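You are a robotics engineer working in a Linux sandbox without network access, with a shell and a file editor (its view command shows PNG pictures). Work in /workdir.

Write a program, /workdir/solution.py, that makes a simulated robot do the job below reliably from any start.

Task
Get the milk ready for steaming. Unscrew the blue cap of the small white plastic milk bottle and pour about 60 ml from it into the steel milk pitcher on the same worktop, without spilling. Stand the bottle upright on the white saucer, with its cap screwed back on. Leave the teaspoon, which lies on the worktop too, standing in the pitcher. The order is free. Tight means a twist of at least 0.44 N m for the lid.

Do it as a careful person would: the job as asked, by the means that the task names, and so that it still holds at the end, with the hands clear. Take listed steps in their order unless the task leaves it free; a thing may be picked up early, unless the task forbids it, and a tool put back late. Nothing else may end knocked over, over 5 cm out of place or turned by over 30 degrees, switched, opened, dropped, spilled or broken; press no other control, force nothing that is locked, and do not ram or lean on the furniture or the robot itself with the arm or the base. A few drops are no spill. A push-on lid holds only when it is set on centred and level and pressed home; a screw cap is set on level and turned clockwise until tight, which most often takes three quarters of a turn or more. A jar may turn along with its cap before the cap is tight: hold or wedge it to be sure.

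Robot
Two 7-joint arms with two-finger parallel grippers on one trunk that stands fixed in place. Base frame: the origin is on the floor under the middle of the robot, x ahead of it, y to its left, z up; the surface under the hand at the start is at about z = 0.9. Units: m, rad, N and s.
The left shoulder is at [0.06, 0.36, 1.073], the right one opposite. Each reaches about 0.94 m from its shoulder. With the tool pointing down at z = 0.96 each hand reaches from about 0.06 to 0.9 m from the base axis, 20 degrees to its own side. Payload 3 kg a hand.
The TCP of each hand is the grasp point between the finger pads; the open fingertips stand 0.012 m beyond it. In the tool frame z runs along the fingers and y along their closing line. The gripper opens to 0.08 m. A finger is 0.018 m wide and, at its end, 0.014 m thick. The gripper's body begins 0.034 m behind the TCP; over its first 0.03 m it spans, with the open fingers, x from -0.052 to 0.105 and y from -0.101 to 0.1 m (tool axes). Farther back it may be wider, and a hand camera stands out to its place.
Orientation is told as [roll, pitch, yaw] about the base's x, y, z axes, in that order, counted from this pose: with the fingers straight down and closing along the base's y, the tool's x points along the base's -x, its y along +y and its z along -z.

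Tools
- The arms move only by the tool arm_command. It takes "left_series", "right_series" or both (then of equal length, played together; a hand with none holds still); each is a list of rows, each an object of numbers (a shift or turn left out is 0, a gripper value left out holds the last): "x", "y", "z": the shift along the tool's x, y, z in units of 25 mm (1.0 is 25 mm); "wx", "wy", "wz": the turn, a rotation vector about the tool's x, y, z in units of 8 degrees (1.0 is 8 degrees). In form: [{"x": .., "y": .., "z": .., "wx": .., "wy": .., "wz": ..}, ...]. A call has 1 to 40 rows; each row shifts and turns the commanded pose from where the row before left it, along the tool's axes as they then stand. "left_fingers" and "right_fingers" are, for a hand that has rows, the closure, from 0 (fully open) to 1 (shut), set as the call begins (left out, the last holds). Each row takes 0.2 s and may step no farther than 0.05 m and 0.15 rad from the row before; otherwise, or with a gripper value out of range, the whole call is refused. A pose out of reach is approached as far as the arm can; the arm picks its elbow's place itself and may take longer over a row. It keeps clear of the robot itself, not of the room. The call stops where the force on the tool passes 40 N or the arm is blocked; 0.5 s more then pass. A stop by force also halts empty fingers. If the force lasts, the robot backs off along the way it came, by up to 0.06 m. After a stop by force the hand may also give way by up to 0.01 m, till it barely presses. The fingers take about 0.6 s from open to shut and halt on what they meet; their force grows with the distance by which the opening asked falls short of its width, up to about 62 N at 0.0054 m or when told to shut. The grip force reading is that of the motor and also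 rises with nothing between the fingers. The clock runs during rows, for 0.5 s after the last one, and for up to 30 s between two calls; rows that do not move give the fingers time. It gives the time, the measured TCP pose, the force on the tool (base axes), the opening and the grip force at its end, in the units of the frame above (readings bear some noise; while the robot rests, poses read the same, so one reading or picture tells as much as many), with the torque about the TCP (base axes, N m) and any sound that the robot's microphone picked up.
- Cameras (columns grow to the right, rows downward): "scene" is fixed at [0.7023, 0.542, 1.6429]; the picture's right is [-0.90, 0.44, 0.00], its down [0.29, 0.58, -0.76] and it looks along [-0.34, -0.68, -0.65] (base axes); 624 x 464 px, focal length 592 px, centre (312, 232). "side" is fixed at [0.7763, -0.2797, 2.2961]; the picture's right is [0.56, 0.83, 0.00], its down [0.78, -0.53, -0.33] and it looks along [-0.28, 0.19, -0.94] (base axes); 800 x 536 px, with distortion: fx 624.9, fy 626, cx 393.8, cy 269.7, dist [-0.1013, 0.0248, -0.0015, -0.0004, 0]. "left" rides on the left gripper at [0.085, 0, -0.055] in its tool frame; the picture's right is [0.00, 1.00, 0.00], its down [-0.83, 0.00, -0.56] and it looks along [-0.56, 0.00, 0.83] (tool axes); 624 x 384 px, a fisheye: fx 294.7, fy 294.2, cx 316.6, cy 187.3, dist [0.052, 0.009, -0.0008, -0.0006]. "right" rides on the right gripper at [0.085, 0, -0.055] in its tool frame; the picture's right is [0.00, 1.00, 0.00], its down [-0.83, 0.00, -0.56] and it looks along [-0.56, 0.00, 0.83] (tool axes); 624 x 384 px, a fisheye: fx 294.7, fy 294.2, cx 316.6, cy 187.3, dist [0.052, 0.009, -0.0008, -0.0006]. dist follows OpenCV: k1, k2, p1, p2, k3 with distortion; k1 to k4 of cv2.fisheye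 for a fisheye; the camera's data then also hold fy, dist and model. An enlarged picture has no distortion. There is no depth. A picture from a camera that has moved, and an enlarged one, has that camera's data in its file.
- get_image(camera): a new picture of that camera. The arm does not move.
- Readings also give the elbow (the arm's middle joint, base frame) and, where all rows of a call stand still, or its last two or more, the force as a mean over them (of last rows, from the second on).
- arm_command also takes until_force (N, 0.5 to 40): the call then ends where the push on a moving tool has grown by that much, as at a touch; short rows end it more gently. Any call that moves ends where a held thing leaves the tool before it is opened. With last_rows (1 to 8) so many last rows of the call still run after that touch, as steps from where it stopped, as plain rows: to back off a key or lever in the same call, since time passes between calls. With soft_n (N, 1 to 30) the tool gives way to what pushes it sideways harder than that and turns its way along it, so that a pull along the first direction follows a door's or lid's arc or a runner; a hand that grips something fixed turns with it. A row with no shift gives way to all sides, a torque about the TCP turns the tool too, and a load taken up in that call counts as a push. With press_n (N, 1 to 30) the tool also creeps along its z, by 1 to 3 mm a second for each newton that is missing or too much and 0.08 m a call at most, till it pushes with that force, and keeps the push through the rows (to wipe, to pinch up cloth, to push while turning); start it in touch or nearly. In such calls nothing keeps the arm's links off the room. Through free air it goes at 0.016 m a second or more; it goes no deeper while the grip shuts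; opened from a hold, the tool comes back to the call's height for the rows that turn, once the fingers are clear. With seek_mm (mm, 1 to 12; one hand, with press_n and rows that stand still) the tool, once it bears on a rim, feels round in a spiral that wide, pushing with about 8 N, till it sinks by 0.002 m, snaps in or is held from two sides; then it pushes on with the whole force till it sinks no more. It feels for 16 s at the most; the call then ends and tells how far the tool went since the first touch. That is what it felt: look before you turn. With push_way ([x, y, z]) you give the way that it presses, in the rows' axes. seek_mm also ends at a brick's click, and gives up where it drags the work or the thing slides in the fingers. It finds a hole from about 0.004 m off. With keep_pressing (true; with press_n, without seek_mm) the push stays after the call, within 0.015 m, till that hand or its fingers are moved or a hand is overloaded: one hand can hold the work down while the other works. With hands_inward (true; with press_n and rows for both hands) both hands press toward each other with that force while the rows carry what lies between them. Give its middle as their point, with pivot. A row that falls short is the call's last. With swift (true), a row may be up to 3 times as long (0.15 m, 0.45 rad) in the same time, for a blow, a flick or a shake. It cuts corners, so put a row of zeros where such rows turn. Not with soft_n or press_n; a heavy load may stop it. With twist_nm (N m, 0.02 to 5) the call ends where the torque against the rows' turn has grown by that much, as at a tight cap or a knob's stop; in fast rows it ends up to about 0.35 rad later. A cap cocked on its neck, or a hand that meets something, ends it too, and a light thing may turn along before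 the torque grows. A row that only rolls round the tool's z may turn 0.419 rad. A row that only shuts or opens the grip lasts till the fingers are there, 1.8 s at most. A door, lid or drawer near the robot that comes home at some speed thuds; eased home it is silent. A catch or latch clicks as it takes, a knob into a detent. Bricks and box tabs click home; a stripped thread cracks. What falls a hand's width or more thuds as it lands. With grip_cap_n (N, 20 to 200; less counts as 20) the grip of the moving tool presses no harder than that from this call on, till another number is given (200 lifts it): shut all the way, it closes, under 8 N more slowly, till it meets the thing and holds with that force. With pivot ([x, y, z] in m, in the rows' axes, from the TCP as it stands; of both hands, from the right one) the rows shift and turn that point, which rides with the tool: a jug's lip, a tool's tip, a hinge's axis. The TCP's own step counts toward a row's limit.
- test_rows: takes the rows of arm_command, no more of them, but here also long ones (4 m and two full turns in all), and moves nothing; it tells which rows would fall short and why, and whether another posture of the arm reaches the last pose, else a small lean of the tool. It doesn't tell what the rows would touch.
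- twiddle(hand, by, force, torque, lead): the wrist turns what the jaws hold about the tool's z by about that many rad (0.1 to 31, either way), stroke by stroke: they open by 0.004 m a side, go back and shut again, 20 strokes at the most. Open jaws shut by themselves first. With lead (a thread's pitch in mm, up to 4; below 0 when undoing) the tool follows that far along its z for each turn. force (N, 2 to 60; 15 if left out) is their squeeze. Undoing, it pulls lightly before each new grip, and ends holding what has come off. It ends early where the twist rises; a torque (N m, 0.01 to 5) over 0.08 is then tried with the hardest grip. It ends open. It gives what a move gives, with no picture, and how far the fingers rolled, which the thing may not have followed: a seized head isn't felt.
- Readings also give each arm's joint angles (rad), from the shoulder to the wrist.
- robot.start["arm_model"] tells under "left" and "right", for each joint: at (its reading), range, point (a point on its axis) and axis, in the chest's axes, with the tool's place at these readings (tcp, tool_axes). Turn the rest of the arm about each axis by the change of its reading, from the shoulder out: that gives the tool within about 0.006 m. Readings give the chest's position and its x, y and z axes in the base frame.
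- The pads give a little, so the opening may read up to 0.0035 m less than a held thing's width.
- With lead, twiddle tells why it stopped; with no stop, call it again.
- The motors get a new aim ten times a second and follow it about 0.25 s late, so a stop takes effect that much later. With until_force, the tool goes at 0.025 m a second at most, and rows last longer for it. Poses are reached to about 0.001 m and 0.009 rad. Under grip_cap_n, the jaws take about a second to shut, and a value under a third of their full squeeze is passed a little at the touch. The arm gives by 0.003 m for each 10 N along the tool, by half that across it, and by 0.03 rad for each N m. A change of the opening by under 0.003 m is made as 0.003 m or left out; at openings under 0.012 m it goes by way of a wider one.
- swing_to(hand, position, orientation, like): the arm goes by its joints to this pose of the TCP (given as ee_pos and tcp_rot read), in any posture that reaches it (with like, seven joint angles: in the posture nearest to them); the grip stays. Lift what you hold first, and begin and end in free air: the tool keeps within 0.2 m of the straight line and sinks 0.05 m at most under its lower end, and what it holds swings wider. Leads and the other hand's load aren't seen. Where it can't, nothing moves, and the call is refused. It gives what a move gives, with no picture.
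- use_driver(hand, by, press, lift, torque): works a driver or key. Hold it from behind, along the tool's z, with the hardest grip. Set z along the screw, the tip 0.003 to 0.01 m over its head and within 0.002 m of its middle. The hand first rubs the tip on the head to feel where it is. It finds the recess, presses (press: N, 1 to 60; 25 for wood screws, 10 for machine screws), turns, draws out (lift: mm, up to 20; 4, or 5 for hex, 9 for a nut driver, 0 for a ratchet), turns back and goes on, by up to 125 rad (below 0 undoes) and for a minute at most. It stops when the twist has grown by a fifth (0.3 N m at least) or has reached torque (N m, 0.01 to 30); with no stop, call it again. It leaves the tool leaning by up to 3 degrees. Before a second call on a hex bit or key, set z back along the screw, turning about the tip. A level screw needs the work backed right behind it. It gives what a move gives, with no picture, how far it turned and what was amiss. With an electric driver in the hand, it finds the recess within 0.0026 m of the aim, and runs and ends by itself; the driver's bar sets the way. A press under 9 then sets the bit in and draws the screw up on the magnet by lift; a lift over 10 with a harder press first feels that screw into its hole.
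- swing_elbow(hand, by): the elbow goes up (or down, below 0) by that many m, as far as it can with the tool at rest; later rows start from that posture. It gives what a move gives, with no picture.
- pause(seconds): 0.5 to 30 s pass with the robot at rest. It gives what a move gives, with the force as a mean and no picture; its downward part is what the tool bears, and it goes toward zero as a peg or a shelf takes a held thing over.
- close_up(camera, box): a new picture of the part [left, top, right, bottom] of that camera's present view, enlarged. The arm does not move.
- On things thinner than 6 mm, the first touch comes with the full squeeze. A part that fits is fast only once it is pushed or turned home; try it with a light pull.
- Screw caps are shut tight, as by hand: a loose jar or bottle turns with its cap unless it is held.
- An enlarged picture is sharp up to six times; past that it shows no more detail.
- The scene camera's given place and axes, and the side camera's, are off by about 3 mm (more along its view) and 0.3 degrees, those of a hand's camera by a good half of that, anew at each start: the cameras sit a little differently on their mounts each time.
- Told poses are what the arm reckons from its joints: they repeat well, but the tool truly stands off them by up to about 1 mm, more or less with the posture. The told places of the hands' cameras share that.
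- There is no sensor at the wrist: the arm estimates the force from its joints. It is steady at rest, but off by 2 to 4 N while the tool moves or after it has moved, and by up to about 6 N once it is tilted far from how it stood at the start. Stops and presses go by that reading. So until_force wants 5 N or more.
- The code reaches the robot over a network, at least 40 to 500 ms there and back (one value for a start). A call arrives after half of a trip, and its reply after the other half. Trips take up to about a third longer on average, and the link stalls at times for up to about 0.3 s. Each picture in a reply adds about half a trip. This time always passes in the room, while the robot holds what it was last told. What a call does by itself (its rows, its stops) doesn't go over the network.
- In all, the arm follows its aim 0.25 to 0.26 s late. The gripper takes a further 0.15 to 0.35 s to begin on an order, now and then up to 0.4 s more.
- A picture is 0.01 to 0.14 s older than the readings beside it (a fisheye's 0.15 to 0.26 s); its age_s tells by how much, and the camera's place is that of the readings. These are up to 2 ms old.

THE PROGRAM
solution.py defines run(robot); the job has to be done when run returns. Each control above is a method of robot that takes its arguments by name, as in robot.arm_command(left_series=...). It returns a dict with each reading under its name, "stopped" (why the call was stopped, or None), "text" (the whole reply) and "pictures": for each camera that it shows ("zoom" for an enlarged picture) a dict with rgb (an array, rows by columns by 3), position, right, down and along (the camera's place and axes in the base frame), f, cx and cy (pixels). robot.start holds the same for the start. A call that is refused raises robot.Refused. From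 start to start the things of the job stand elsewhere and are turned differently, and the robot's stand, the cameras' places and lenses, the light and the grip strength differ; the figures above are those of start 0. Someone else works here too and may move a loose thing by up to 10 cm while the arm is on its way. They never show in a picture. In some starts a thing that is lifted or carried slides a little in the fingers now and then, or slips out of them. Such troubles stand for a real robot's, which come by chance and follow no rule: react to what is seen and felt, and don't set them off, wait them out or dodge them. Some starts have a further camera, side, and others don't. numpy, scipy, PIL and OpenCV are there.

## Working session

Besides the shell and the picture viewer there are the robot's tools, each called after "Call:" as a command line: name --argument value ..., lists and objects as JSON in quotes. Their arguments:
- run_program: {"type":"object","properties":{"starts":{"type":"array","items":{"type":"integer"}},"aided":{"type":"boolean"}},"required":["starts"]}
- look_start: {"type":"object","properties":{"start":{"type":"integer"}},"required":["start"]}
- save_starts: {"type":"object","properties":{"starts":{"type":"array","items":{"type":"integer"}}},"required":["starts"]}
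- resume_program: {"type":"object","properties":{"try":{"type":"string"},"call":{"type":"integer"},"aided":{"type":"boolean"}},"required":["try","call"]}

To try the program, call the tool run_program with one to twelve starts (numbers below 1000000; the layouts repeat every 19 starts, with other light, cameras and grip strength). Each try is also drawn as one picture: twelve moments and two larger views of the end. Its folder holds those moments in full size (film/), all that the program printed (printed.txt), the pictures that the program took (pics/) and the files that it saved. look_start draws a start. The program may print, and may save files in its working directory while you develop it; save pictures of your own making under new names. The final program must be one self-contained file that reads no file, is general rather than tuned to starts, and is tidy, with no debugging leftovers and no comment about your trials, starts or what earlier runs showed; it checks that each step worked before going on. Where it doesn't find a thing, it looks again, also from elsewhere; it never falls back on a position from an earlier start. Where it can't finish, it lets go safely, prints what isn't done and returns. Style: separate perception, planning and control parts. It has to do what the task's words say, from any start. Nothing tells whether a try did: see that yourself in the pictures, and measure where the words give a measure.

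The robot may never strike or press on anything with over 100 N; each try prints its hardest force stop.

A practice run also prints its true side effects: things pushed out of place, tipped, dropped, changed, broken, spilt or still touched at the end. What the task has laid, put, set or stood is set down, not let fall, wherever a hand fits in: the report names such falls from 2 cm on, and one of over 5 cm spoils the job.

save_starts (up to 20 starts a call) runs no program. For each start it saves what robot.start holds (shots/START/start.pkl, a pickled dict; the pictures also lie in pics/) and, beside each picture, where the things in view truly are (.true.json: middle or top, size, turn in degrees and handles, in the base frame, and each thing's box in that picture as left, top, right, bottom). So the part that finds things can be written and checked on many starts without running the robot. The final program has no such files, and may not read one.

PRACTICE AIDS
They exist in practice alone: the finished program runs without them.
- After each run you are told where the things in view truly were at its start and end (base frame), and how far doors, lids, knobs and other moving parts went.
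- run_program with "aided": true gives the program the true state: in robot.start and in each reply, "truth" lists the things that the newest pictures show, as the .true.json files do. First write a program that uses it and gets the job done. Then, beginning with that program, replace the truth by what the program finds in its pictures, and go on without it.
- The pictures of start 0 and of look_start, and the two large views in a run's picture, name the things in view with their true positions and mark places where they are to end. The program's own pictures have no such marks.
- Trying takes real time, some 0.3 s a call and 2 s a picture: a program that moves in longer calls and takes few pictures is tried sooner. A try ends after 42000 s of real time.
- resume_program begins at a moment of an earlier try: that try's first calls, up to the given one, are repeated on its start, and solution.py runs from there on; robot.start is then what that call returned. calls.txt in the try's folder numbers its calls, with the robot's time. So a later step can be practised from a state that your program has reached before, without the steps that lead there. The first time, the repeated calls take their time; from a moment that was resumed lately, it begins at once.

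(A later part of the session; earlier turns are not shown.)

```bash
cd /workdir/dev; ls; ls /workdir; md5sum ../solution.py final2.py; python3 chk.py 034
```

```text
bak1
bak10
bak11
bak2
bak3
bak4
bak5
bak6
bak7
bak8
bak9
build.sh
chk.py
chk2.py
common.py
dbg.py
dbg2.py
e1.py
e2.py
e2r.py
e3b.py
e3r.py
e4r.py
e5r.py
el.py
f1.py
f2.py
f3.py
f4.py
f5.py
fa.py
fa2.py
fa3.py
far.py
far2.py
far3.py
ff.py
ff2.py
final1.py
final2.py
g0.py
g1.py
g10.py
g11.py
g12.py
g2.py
g4.py
g5.py
g6.py
g7.py
g8.py
g9.py
geo.py
jt.py
jt2.py
jt3.py
k1.py
k2.py
kin0.py
lg.sh
lib0.py
mk2.py
mk3.py
mk4.py
mk5.py
mk6.py
mk7.py
mo.py
mock.py
mont.py
moved.py
mp.py
names.py
out
ov.py
pf.py
pf2.py
pf3.py
pf4.py
pf5.py
pf6.py
pf7.py
pud.py
s_a.py
s_b.py
s_c.py
s_d.py
s_e.py
s_f.py
second.py
slides.py
slips2.py
sp1.py
sp2.py
sp3.py
span.py
sq.py
sumr.sh
sv.py
t0.py
t1.py
t10.py
t11.py
t12.py
t13.py
t14.py
t15.py
t16.py
t17.py
t18.py
t19.py
t2.py
t20.py
t21.py
t22.py
t23.py
t24.py
t25.py
t26.py
t3.py
t4.py
t5.py
t6.py
t7.py
t8.py
t9.py
v1.py
v2.py
v3.py
v4.py
vol.py
wrap.py
x1.py
x2.py
x3.py
x4.py
x5.py
x6.py
x7.py
xr.py
dev
pics
runs
shots
solution.py
start0
a2d4b92ebfbf8c3ed481a48fe134d8b3  ../solution.py
bff939964c8efbadac8b16a86ecb0e68  final2.py
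31010 rim fit 0.76 level 48.4 -> 62.3 mm  poured 57.1 ml  min fit 0.73 n 14 twiddles 2 
40010 rim fit 0.79 level 48.5 -> 62.2 mm  poured 56.2 ml  min fit 0.68 n 10 twiddles 2 
57009 rim fit 0.85 level 48.6 -> 63.2 mm  poured 59.6 ml  min fit 0.74 n 10 twiddles 2 
76002 rim fit 0.79 level 48.1 -> 61.7 mm  poured 56.1 ml  min fit 0.70 n 10 twiddles 2 
76006 rim fit 0.76 level 48.6 -> 62.6 mm  poured 57.3 ml  min fit 0.75 n 12 twiddles 2 
76010 rim fit 0.76 level 49.4 -> 64.4 mm  poured 60.6 ml  min fit 0.74 n 11 twiddles 2 Trouble: the pitcher is not where it was
```

```bash
cd /workdir/dev; cat pud.py; python3 pud.py 034_
```

```text
import glob,sys
from PIL import Image, ImageDraw
ds=[d for p in sys.argv[1:] for d in sorted(glob.glob(f'/workdir/runs/{p}*'))]; C=9 if len(ds)>24 else 6; W=1590//C
sheet=Image.new('RGB',(C*W,-(-len(ds)//C)*W))
for n,d in enumerate(ds):
    f=sorted(glob.glob(d+'/pics/*zoom.png'))[-2]
    im=Image.open(f).convert('RGB'); im.thumbnail((W-2,W-2)); ImageDraw.Draw(im).text((2,2),d[14:].replace('start',''),fill='yellow'); sheet.paste(im,(n%C*W,n//C*W))
sheet.save('out/c.png')
```

View /workdir/dev/out/c.png

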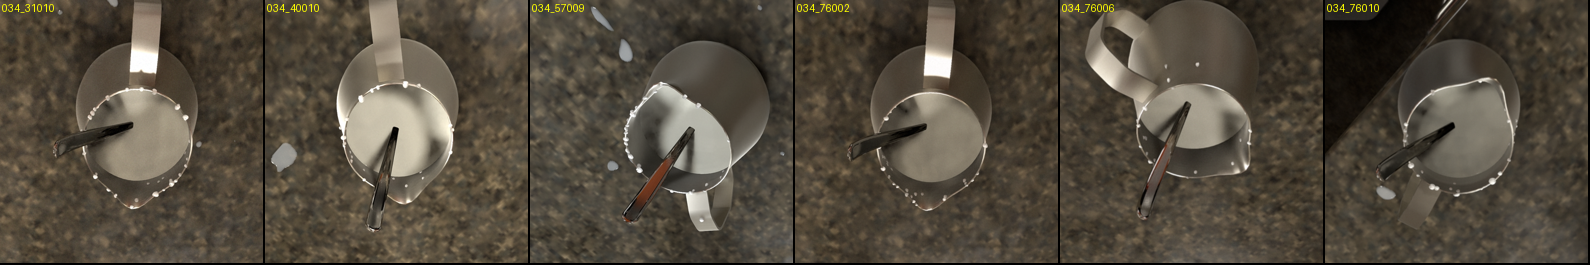

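View /workdir/dev/out/a.png

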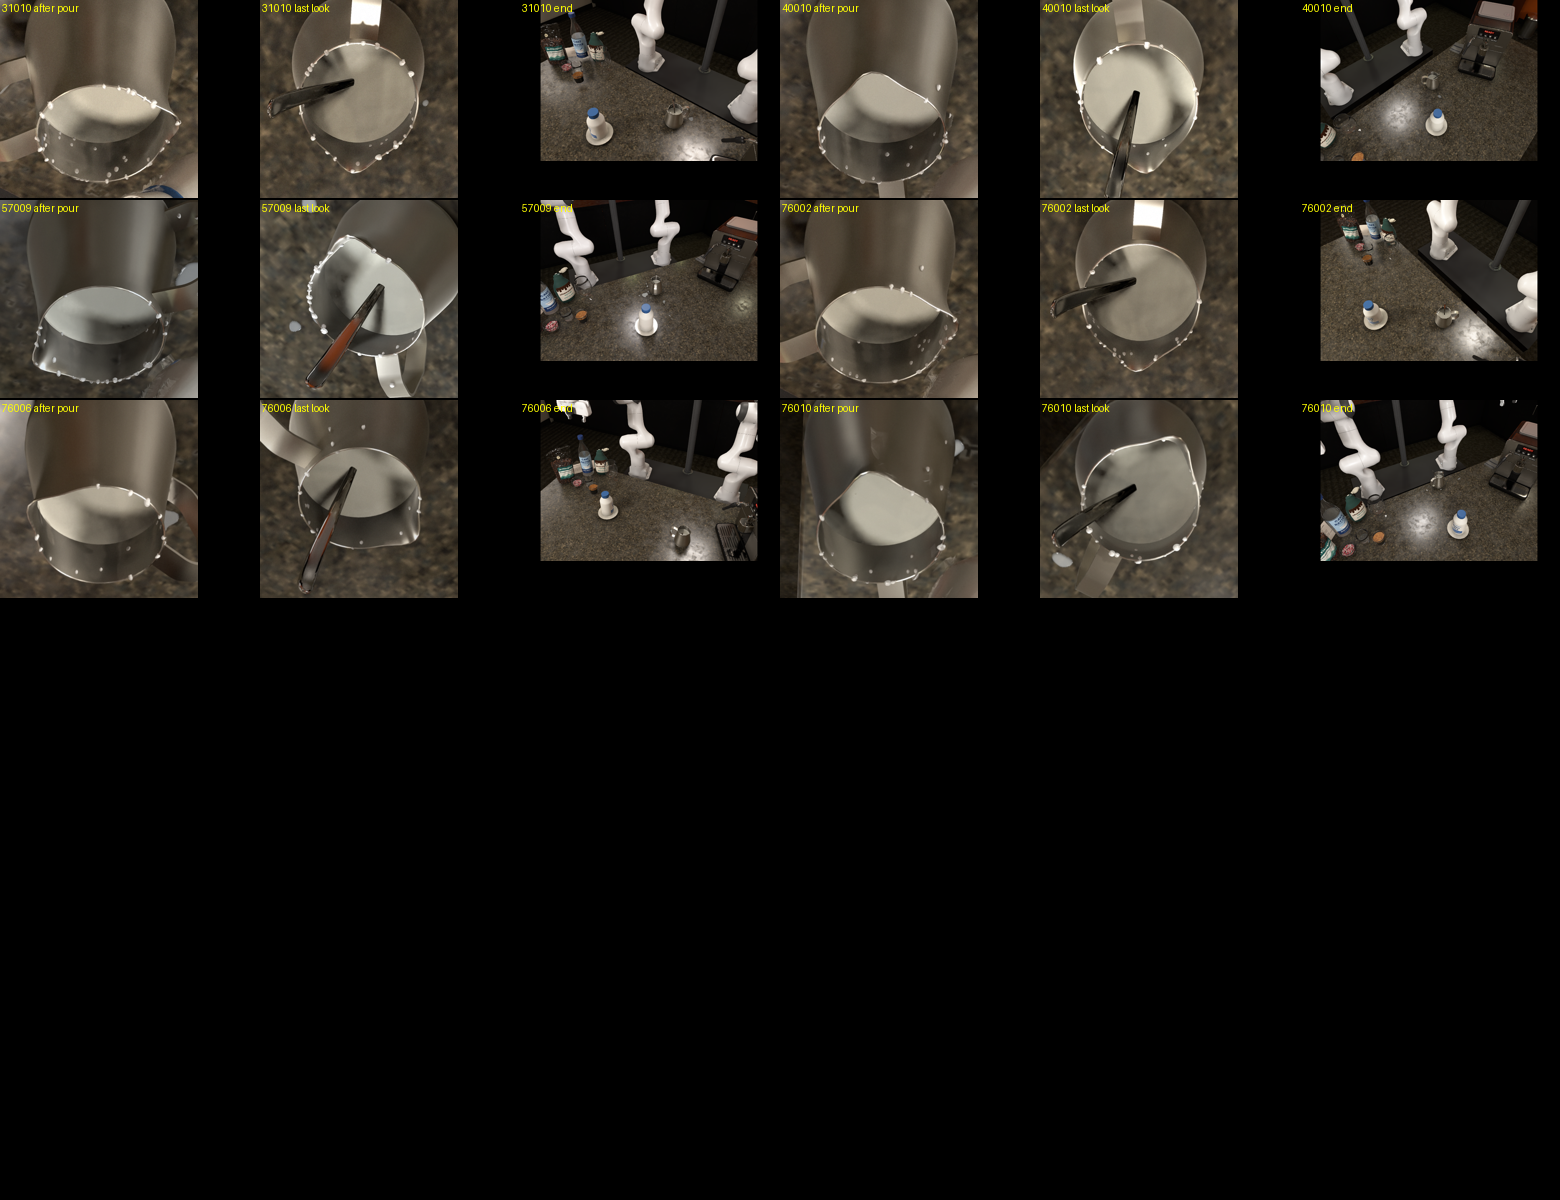

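```bash
cd /workdir/dev; python3 pud.py 023_start31010 026_start40010 027_start57009 033_start76002 033_start76006 033_start76010 034_; ls /workdir/runs | tail -20; grep -n "def pour_pose" -A45 s_d.py
```

```text
031_start40003
032_start40003
033_start114
033_start116
033_start57006
033_start76000
033_start76001
033_start76002
033_start76006
033_start76010
033_start76012
033_start76013
033_start76015
033_start76018
034_start31010
034_start40010
034_start57009
034_start76002
034_start76006
034_start76010
386:    def pour_pose(self, hold, heading, tilt):
387-        """The pose that tilts the bottle so far, with its lip as low over the pitcher as is safe."""
388-        pitcher = self.room.places['pitcher']
389-        ahead, _, up = (turn(Z, heading) @ turn(Y, tilt)).T
390-        mouth = pitcher[:3] + RIM_HEIGHT * Z - 0.007 * level(heading) - LIP_RADIUS * ahead
391-        walls = [ring(wall_radius(z) + 0.001, z) for z in np.arange(0.03, RIM_HEIGHT, 0.005)]
392-        handle = [(-x, y, 0.094) for x in np.arange(0.03, 0.078, 0.004) for y in (-0.008, 0, 0.008)]
393-        surface = pitcher[:3] + np.vstack(walls + [rim(-np.pi, np.pi, 120), handle]) @ turn(Z, pitcher[3]).T
394-        for rise in np.arange(0.016, 0.2, 0.001):
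395-            way = surface - mouth - rise * Z
396-            height = way @ up + BOTTLE_HEIGHT
397-            radial = np.linalg.norm(np.cross(way, up), axis=1) - np.interp(height, *BOTTLE_PROFILE)
398-            beyond = np.maximum(-height, height - BOTTLE_HEIGHT)
399-            if np.hypot(np.maximum(radial, 0), np.maximum(beyond, 0)).min() > 0.006:
400-                break
401-        return hold.pose_for(mouth + rise * Z, heading, tilt), rise
402-
403-    def pours(self, hold, joints):
404-        """Ways to pour, from one side of the pitcher after another, that leave room for the left hand to watch."""
405-        pitcher = self.room.places['pitcher']
406-        for swing in np.radians(np.arange(10, 121, 10)):
407-            heading = self.facing('right', pitcher) + swing
408-            poses, rises = zip(*[self.pour_pose(hold, heading, tilt) for tilt in np.radians([20, 40, 60, 85])])
409-            entry = hold.pose_for(at_height(hold.place(poses[0])[1], MEETING[2] - 0.02), heading, 0.15)
410-            stretch = max(self.arms['right'].stretch(pose) for pose in poses)
411-            cost = abs(swing - 1.0) + 200 * rises[2] + 20 * max(0, stretch - 0.55)
412-            pour = Option('right', [entry, *poses], cost, gap=0.072, ignore=['spoon'], height=entry[2], heading=heading)
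413-            swept = self.swept(pour, joints, hold)
414-            pour.cost += max(7, min([np.inf] + [self.rough_cost(each, swept) for each in self.lookouts(pour, hold)]))
415-            yield pour
416-
417-    # ---- the spoon
418-
419-    def spoon_grasps(self, spoon, kind):
420-        """Pinches of a spoon that lies at this place."""
421-        for hand, along, *angles in itertools.product(HANDS, *PINCHES[kind]):
422-            flip, pitch, roll = np.radians(angles)
423-            gap = 0.046 if along > 0.03 else 0.022
424-            grasp = pose_at(np.zeros(3), spoon[3] + flip, pitch, roll)
425-            corners = itertools.product((-0.009, 0.009), (-gap / 2 - 0.014, gap / 2 + 0.014), [0.012])
426-            lift = 0.001 - to_base(grasp, np.array(list(corners)))[:, 2].min()
427-            pinch = to_base(grasp, np.array([0.009 * np.sign(pitch), 0, 0.012]))
428-            if pinch[2] + lift > max(spoon_height(along) - 0.002, 0.0011):
429-                continue
430-            grasp = shifted(grasp, spoon[:3] + along * level(spoon[3]) - at_height(pinch, -lift))
431-            if headroom(balls_at(grasp, HAND_BALLS)) < 0.002:
```

View /workdir/dev/out/c.png

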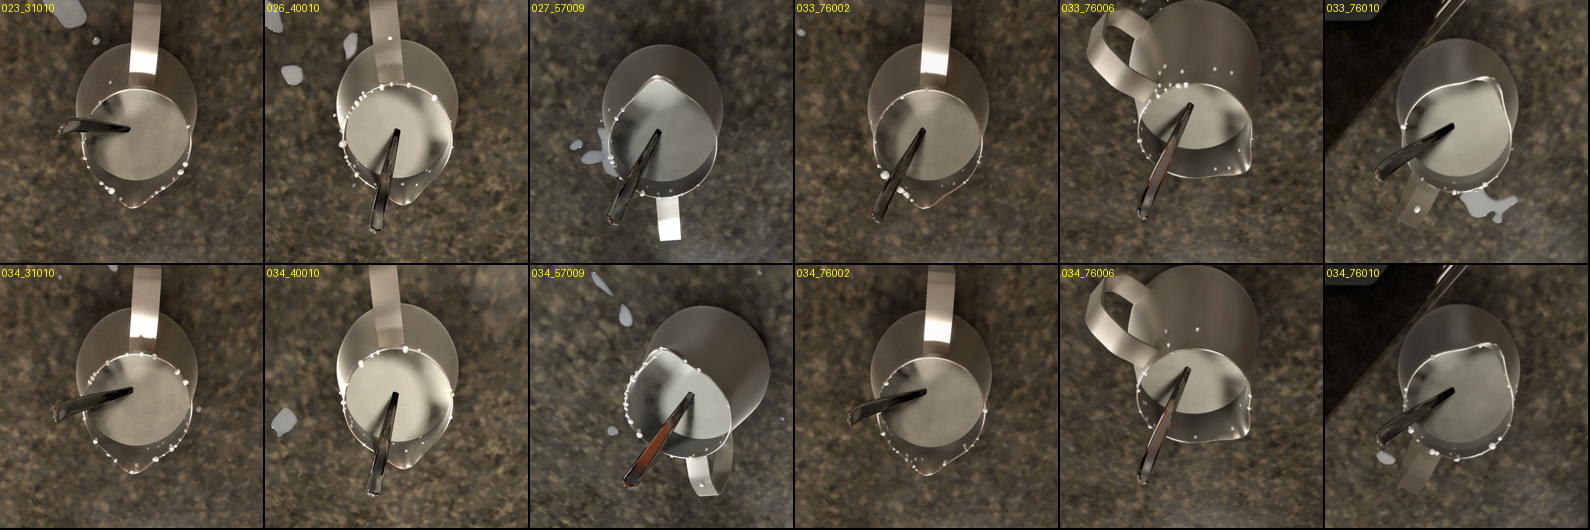

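```bash
cd /workdir/runs/034_start76010; cat printed.txt; cut -c1-170 calls.txt | head -120; ls pics | head -80
```

```text
Trouble: the pitcher is not where it was
1 2.1 s arm_command
2 4.4 s arm_command
3 4.6 s get_image
4 4.9 s close_up
5 5.2 s get_image
6 5.5 s close_up
7 9.4 s arm_command
8 9.6 s get_image
9 9.9 s get_image
10 13.5 s arm_command
11 13.8 s get_image
12 14.1 s close_up
13 14.4 s get_image
14 14.8 s close_up
15 19.2 s arm_command
16 19.4 s get_image
17 19.7 s get_image
18 24.7 s arm_command
19 24.9 s get_image
20 25.3 s close_up
21 25.6 s get_image
22 25.9 s close_up
23 52.9 s arm_command
24 53.2 s test_rows
25 57.5 s arm_command
26 57.7 s get_image
27 58.1 s close_up
28 60.3 s arm_command
29 62.0 s arm_command
30 62.2 s get_image
31 62.6 s close_up
32 66.4 s arm_command
33 70.2 s arm_command
34 71.9 s arm_command
35 72.1 s get_image
36 72.4 s close_up
37 72.9 s test_rows
38 73.4 s test_rows
39 78.9 s arm_command
40 79.1 s get_image
41 79.4 s close_up
42 81.0 s arm_command
43 82.1 s arm_command
44 90.8 s arm_command
45 92.3 s arm_command
46 94.7 s arm_command
47 97.8 s arm_command
48 121.6 s twiddle
49 123.3 s arm_command
50 127.5 s arm_command
51 127.7 s get_image
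52 128.0 s close_up
53 128.5 s get_image
54 128.8 s close_up
55 131.4 s arm_command
56 132.4 s test_rows
57 139.4 s arm_command
58 139.8 s test_rows
59 145.5 s arm_command
60 145.7 s get_image
61 146.0 s close_up
62 149.3 s arm_command
63 149.5 s get_image
64 149.8 s close_up
65 150.2 s get_image
66 150.7 s close_up
67 152.8 s arm_command
68 153.0 s close_up
69 154.2 s arm_command
70 154.5 s close_up
71 155.7 s arm_command
72 155.9 s close_up
73 157.3 s arm_command
74 157.5 s close_up
75 158.7 s arm_command
76 158.9 s close_up
77 160.2 s arm_command
78 160.4 s close_up
79 161.6 s arm_command
80 161.8 s close_up
81 163.1 s arm_command
82 163.2 s close_up
83 164.5 s arm_command
84 164.7 s close_up
85 167.9 s arm_command
86 168.1 s close_up
87 170.6 s arm_command
88 173.6 s arm_command
89 179.9 s arm_command
90 186.8 s arm_command
91 188.7 s arm_command
92 188.9 s get_image
93 189.3 s close_up
94 189.8 s get_image
95 190.1 s close_up
96 190.6 s get_image
97 190.9 s close_up
98 191.4 s get_image
99 191.7 s close_up
100 194.2 s arm_command
101 197.6 s arm_command
102 226.7 s twiddle
103 230.0 s arm_command
104 230.2 s get_image
105 230.7 s close_up
106 232.6 s arm_command
107 233.9 s arm_command
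108 236.0 s arm_command
109 238.1 s arm_command
110 246.8 s arm_command
111 249.1 s arm_command
112 249.3 s test_rows
113 249.8 s test_rows
114 254.7 s arm_command
115 254.9 s get_image
116 255.3 s close_up
117 255.7 s get_image
118 256.0 s close_up
119 257.7 s arm_command
120 257.9 s get_image
000_left.json
000_left.png
000_right.json
000_right.png
000_scene.json
000_scene.png
000_side.json
000_side.png
003_left.json
003_left.png
004_zoom.json
004_zoom.png
005_right.json
005_right.png
007_zoom.json
007_zoom.png
009_left.json
009_left.png
010_right.json
010_right.png
013_left.json
013_left.png
014_zoom.json
014_zoom.png
015_right.json
015_right.png
016_zoom.json
016_zoom.png
019_left.json
019_left.png
020_right.json
020_right.png
023_left.json
023_left.png
024_zoom.json
024_zoom.png
025_right.json
025_right.png
026_zoom.json
026_zoom.png
031_left.json
031_left.png
032_zoom.json
032_zoom.png
036_left.json
036_left.png
037_zoom.json
037_zoom.png
043_left.json
043_left.png
044_zoom.json
044_zoom.png
049_left.json
049_left.png
050_zoom.json
050_zoom.png
063_left.json
063_left.png
064_zoom.json
064_zoom.png
065_left.json
065_left.png
067_zoom.json
067_zoom.png
074_left.json
074_left.png
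075_zoom.json
075_zoom.png
078_left.json
078_left.png
079_zoom.json
079_zoom.png
080_left.json
080_left.png
081_zoom.json
081_zoom.png
083_zoom.json
083_zoom.png
085_zoom.json
085_zoom.png
```

```bash
cd /workdir/dev; wc -l s_?.py; cat s_e.py
```

```text
  122 s_a.py
  177 s_b.py
  292 s_c.py
  497 s_d.py
  146 s_e.py
  638 s_f.py
 1872 total
# ======================================================================================== control

class Trouble(Exception):
    """A step didn't work."""


class Body:
    """Moves the robot's arms, fingers and cameras, and keeps its latest readings."""

    def __init__(self, robot):
        self.robot, self.readings = robot, robot.start
        self.heading = dict.fromkeys(HANDS, 0.0)
        self.trim = dict.fromkeys(HANDS, np.zeros(6))
        self.hold = dict.fromkeys(HANDS)

    def call(self, control, **arguments):
        try:
            reply = getattr(self.robot, control)(**arguments)
        except self.robot.Refused as refusal:
            raise Trouble(f'the robot refused a call ({refusal})') from refusal
        if 'left_ee_pos' in reply:
            self.readings = reply
        return reply

    def pose(self, hand):
        axes = Rotation.from_euler('xyz', self.readings[hand + '_tcp_rot']).as_matrix() @ DOWN
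        return pose_of(self.readings[hand + '_ee_pos'], axes, self.heading[hand])

    def joints(self, hand):
        return np.array(self.readings[hand + '_joint angles'])

    def state(self):
        return {hand: (self.pose(hand), self.joints(hand)) for hand in HANDS}

    def gap(self, hand):
        return self.readings[hand + '_finger_gap']

    def holds(self, hand):
        return self.hold[hand] and self.hold[hand].name

    def holder(self, name):
        return next((hand for hand in HANDS if self.holds(hand) == name), None)

    def load(self, hand):
        return self.hold[hand].balls if self.hold[hand] else NO_LOAD

    def balls(self, hand):
        return balls_at(self.pose(hand), np.vstack([HAND_BALLS, finger_balls(self.gap(hand)), self.load(hand)]))

    def rows(self, hand, poses):
        rows = []
        for first, second in zip([self.pose(hand)] + poses, poses):
            axes = axes_of(first)
            shift = (second - first)[:3] @ axes / 0.025
            swing = Rotation.from_matrix(axes.T @ axes_of(second)).as_rotvec() / np.radians(8)
            rows.append(dict(zip(('x', 'y', 'z', 'wx', 'wy', 'wz'), map(float, [*shift, *swing]))))
        return rows

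    def can_follow(self, hand, poses):
        """Whether the robot itself finds that the hand can go through these poses."""
        path = densely([self.pose(hand)] + poses, 0.3, 0.7)[1:]
        try:
            reply = self.call('test_rows', **{hand + '_series': self.rows(hand, path)})
        except Trouble:
            return False
        return 'would fall short' not in reply['text']

    def play(self, paths, **options):
        """Takes the hands through equally long lists of poses, a row each; tells why they stopped."""
        count = len(next(iter(paths.values())))
        for first in range(0, count, 40):
            parts = {hand: path[first:first + 40] for hand, path in paths.items()}
            reply = self.call('arm_command', **options,
                              **{hand + '_series': self.rows(hand, part) for hand, part in parts.items()})
            self.heading.update({hand: part[-1][3] for hand, part in parts.items()})
            if reply['stopped']:
                return reply['stopped']
        return None

    def eased(self, hand, poses, pace, count=None):
        """Poses for the rows that lead through these, gently starting and stopping at each."""
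        path = []
        for first, second in zip([self.pose(hand)] + poses, poses):
            rows = count or steps_between(first, second, 0.031 * pace, 0.093 * pace) + 1
            path += [first + (second - first) * (1 - np.cos(np.pi * k / rows)) / 2 for k in range(1, rows + 1)]
        return path

    def check_arrival(self, hand, goal, stopped, slack=0.006):
        miss = self.pose(hand) - goal
        if stopped or np.linalg.norm(miss[:3]) > slack or np.linalg.norm(miss[3:]) > 0.06:
            raise Trouble(f'the {hand} hand did not get where it was sent ({stopped or "it fell short"})')

    def move(self, hand, *poses, pace=1.0):
        pace *= {'body': 0.55, 'bottle': 0.7, 'spoon': 0.8}.get(self.holds(hand), 1)
        self.check_arrival(hand, poses[-1], self.play({hand: self.eased(hand, list(poses), pace) + [poses[-1]]}))

    def move_both(self, goals):
        count = max(len(self.eased(hand, [goal], 1.0)) for hand, goal in goals.items())
        stopped = self.play({hand: self.eased(hand, [goal], 1.0, count) + [goal] for hand, goal in goals.items()})
        if stopped:
            raise Trouble(f'the hands were stopped ({stopped})')

    def touch(self, hand, goal, force, stride=0.002):
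        """Moves slowly toward a pose until the hand meets something; tells whether it did."""
        start = self.pose(hand)
        path = list(np.linspace(start, goal, steps_between(start, goal, stride, 0.05) + 1)[1:])
        stopped = self.play({hand: path}, until_force=force)
        if stopped and 'as much as was asked' in stopped:
            return True
        self.check_arrival(hand, goal, stopped, 0.01)
        return False

    def fingers(self, hand, gap, force=200, rows=5):
        self.call('arm_command', **{hand + '_series': [{'x': 0}] * rows, hand + '_fingers': 1 - gap / 0.08},
                  grip_cap_n=force)

    def grips(self, hand, least, most):
        """Whether the fingers press on something whose width lies between these two."""
        return least < self.gap(hand) < most and self.readings[hand + '_gripper_force'] > 10

    def twiddle(self, hand, **arguments):
        before = self.joints(hand)[6]
        reply = self.call('twiddle', hand=hand, **arguments)
        self.heading[hand] += (self.joints(hand)[6] - before) * (1 if hand == 'left' else -1)
        return reply

    def seen(self, picture, hand):
        own = np.vstack([HAND_BALLS[:7], finger_balls(self.gap(hand)), self.load(hand)])
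        hidden = np.vstack([balls_at(self.pose(hand), own), self.balls(other(hand))])
        return View(picture, hand, self.trim[hand]).hide(hidden)

    def look(self, hand):
        return self.seen(self.call('get_image', camera=hand)['pictures'][hand], hand)

    def zoom(self, wide, point, radius):
        """An enlarged picture of what lies around a point in a hand's wide view; None if out of sight."""
        middle, half = wide.project(point), radius / wide.pixel_size(point)
        size = np.array(wide.grey.shape[::-1])
        if ((middle < 0.3 * half) | (middle > size - 0.3 * half)).any():
            return None
        return self.zoom_box(wide.camera, np.r_[np.maximum(middle - half, 0), np.minimum(middle + half, size)])

    def zoom_box(self, hand, box):
        return self.seen(self.call('close_up', camera=hand, box=[int(edge) for edge in box])['pictures']['zoom'], hand)
```

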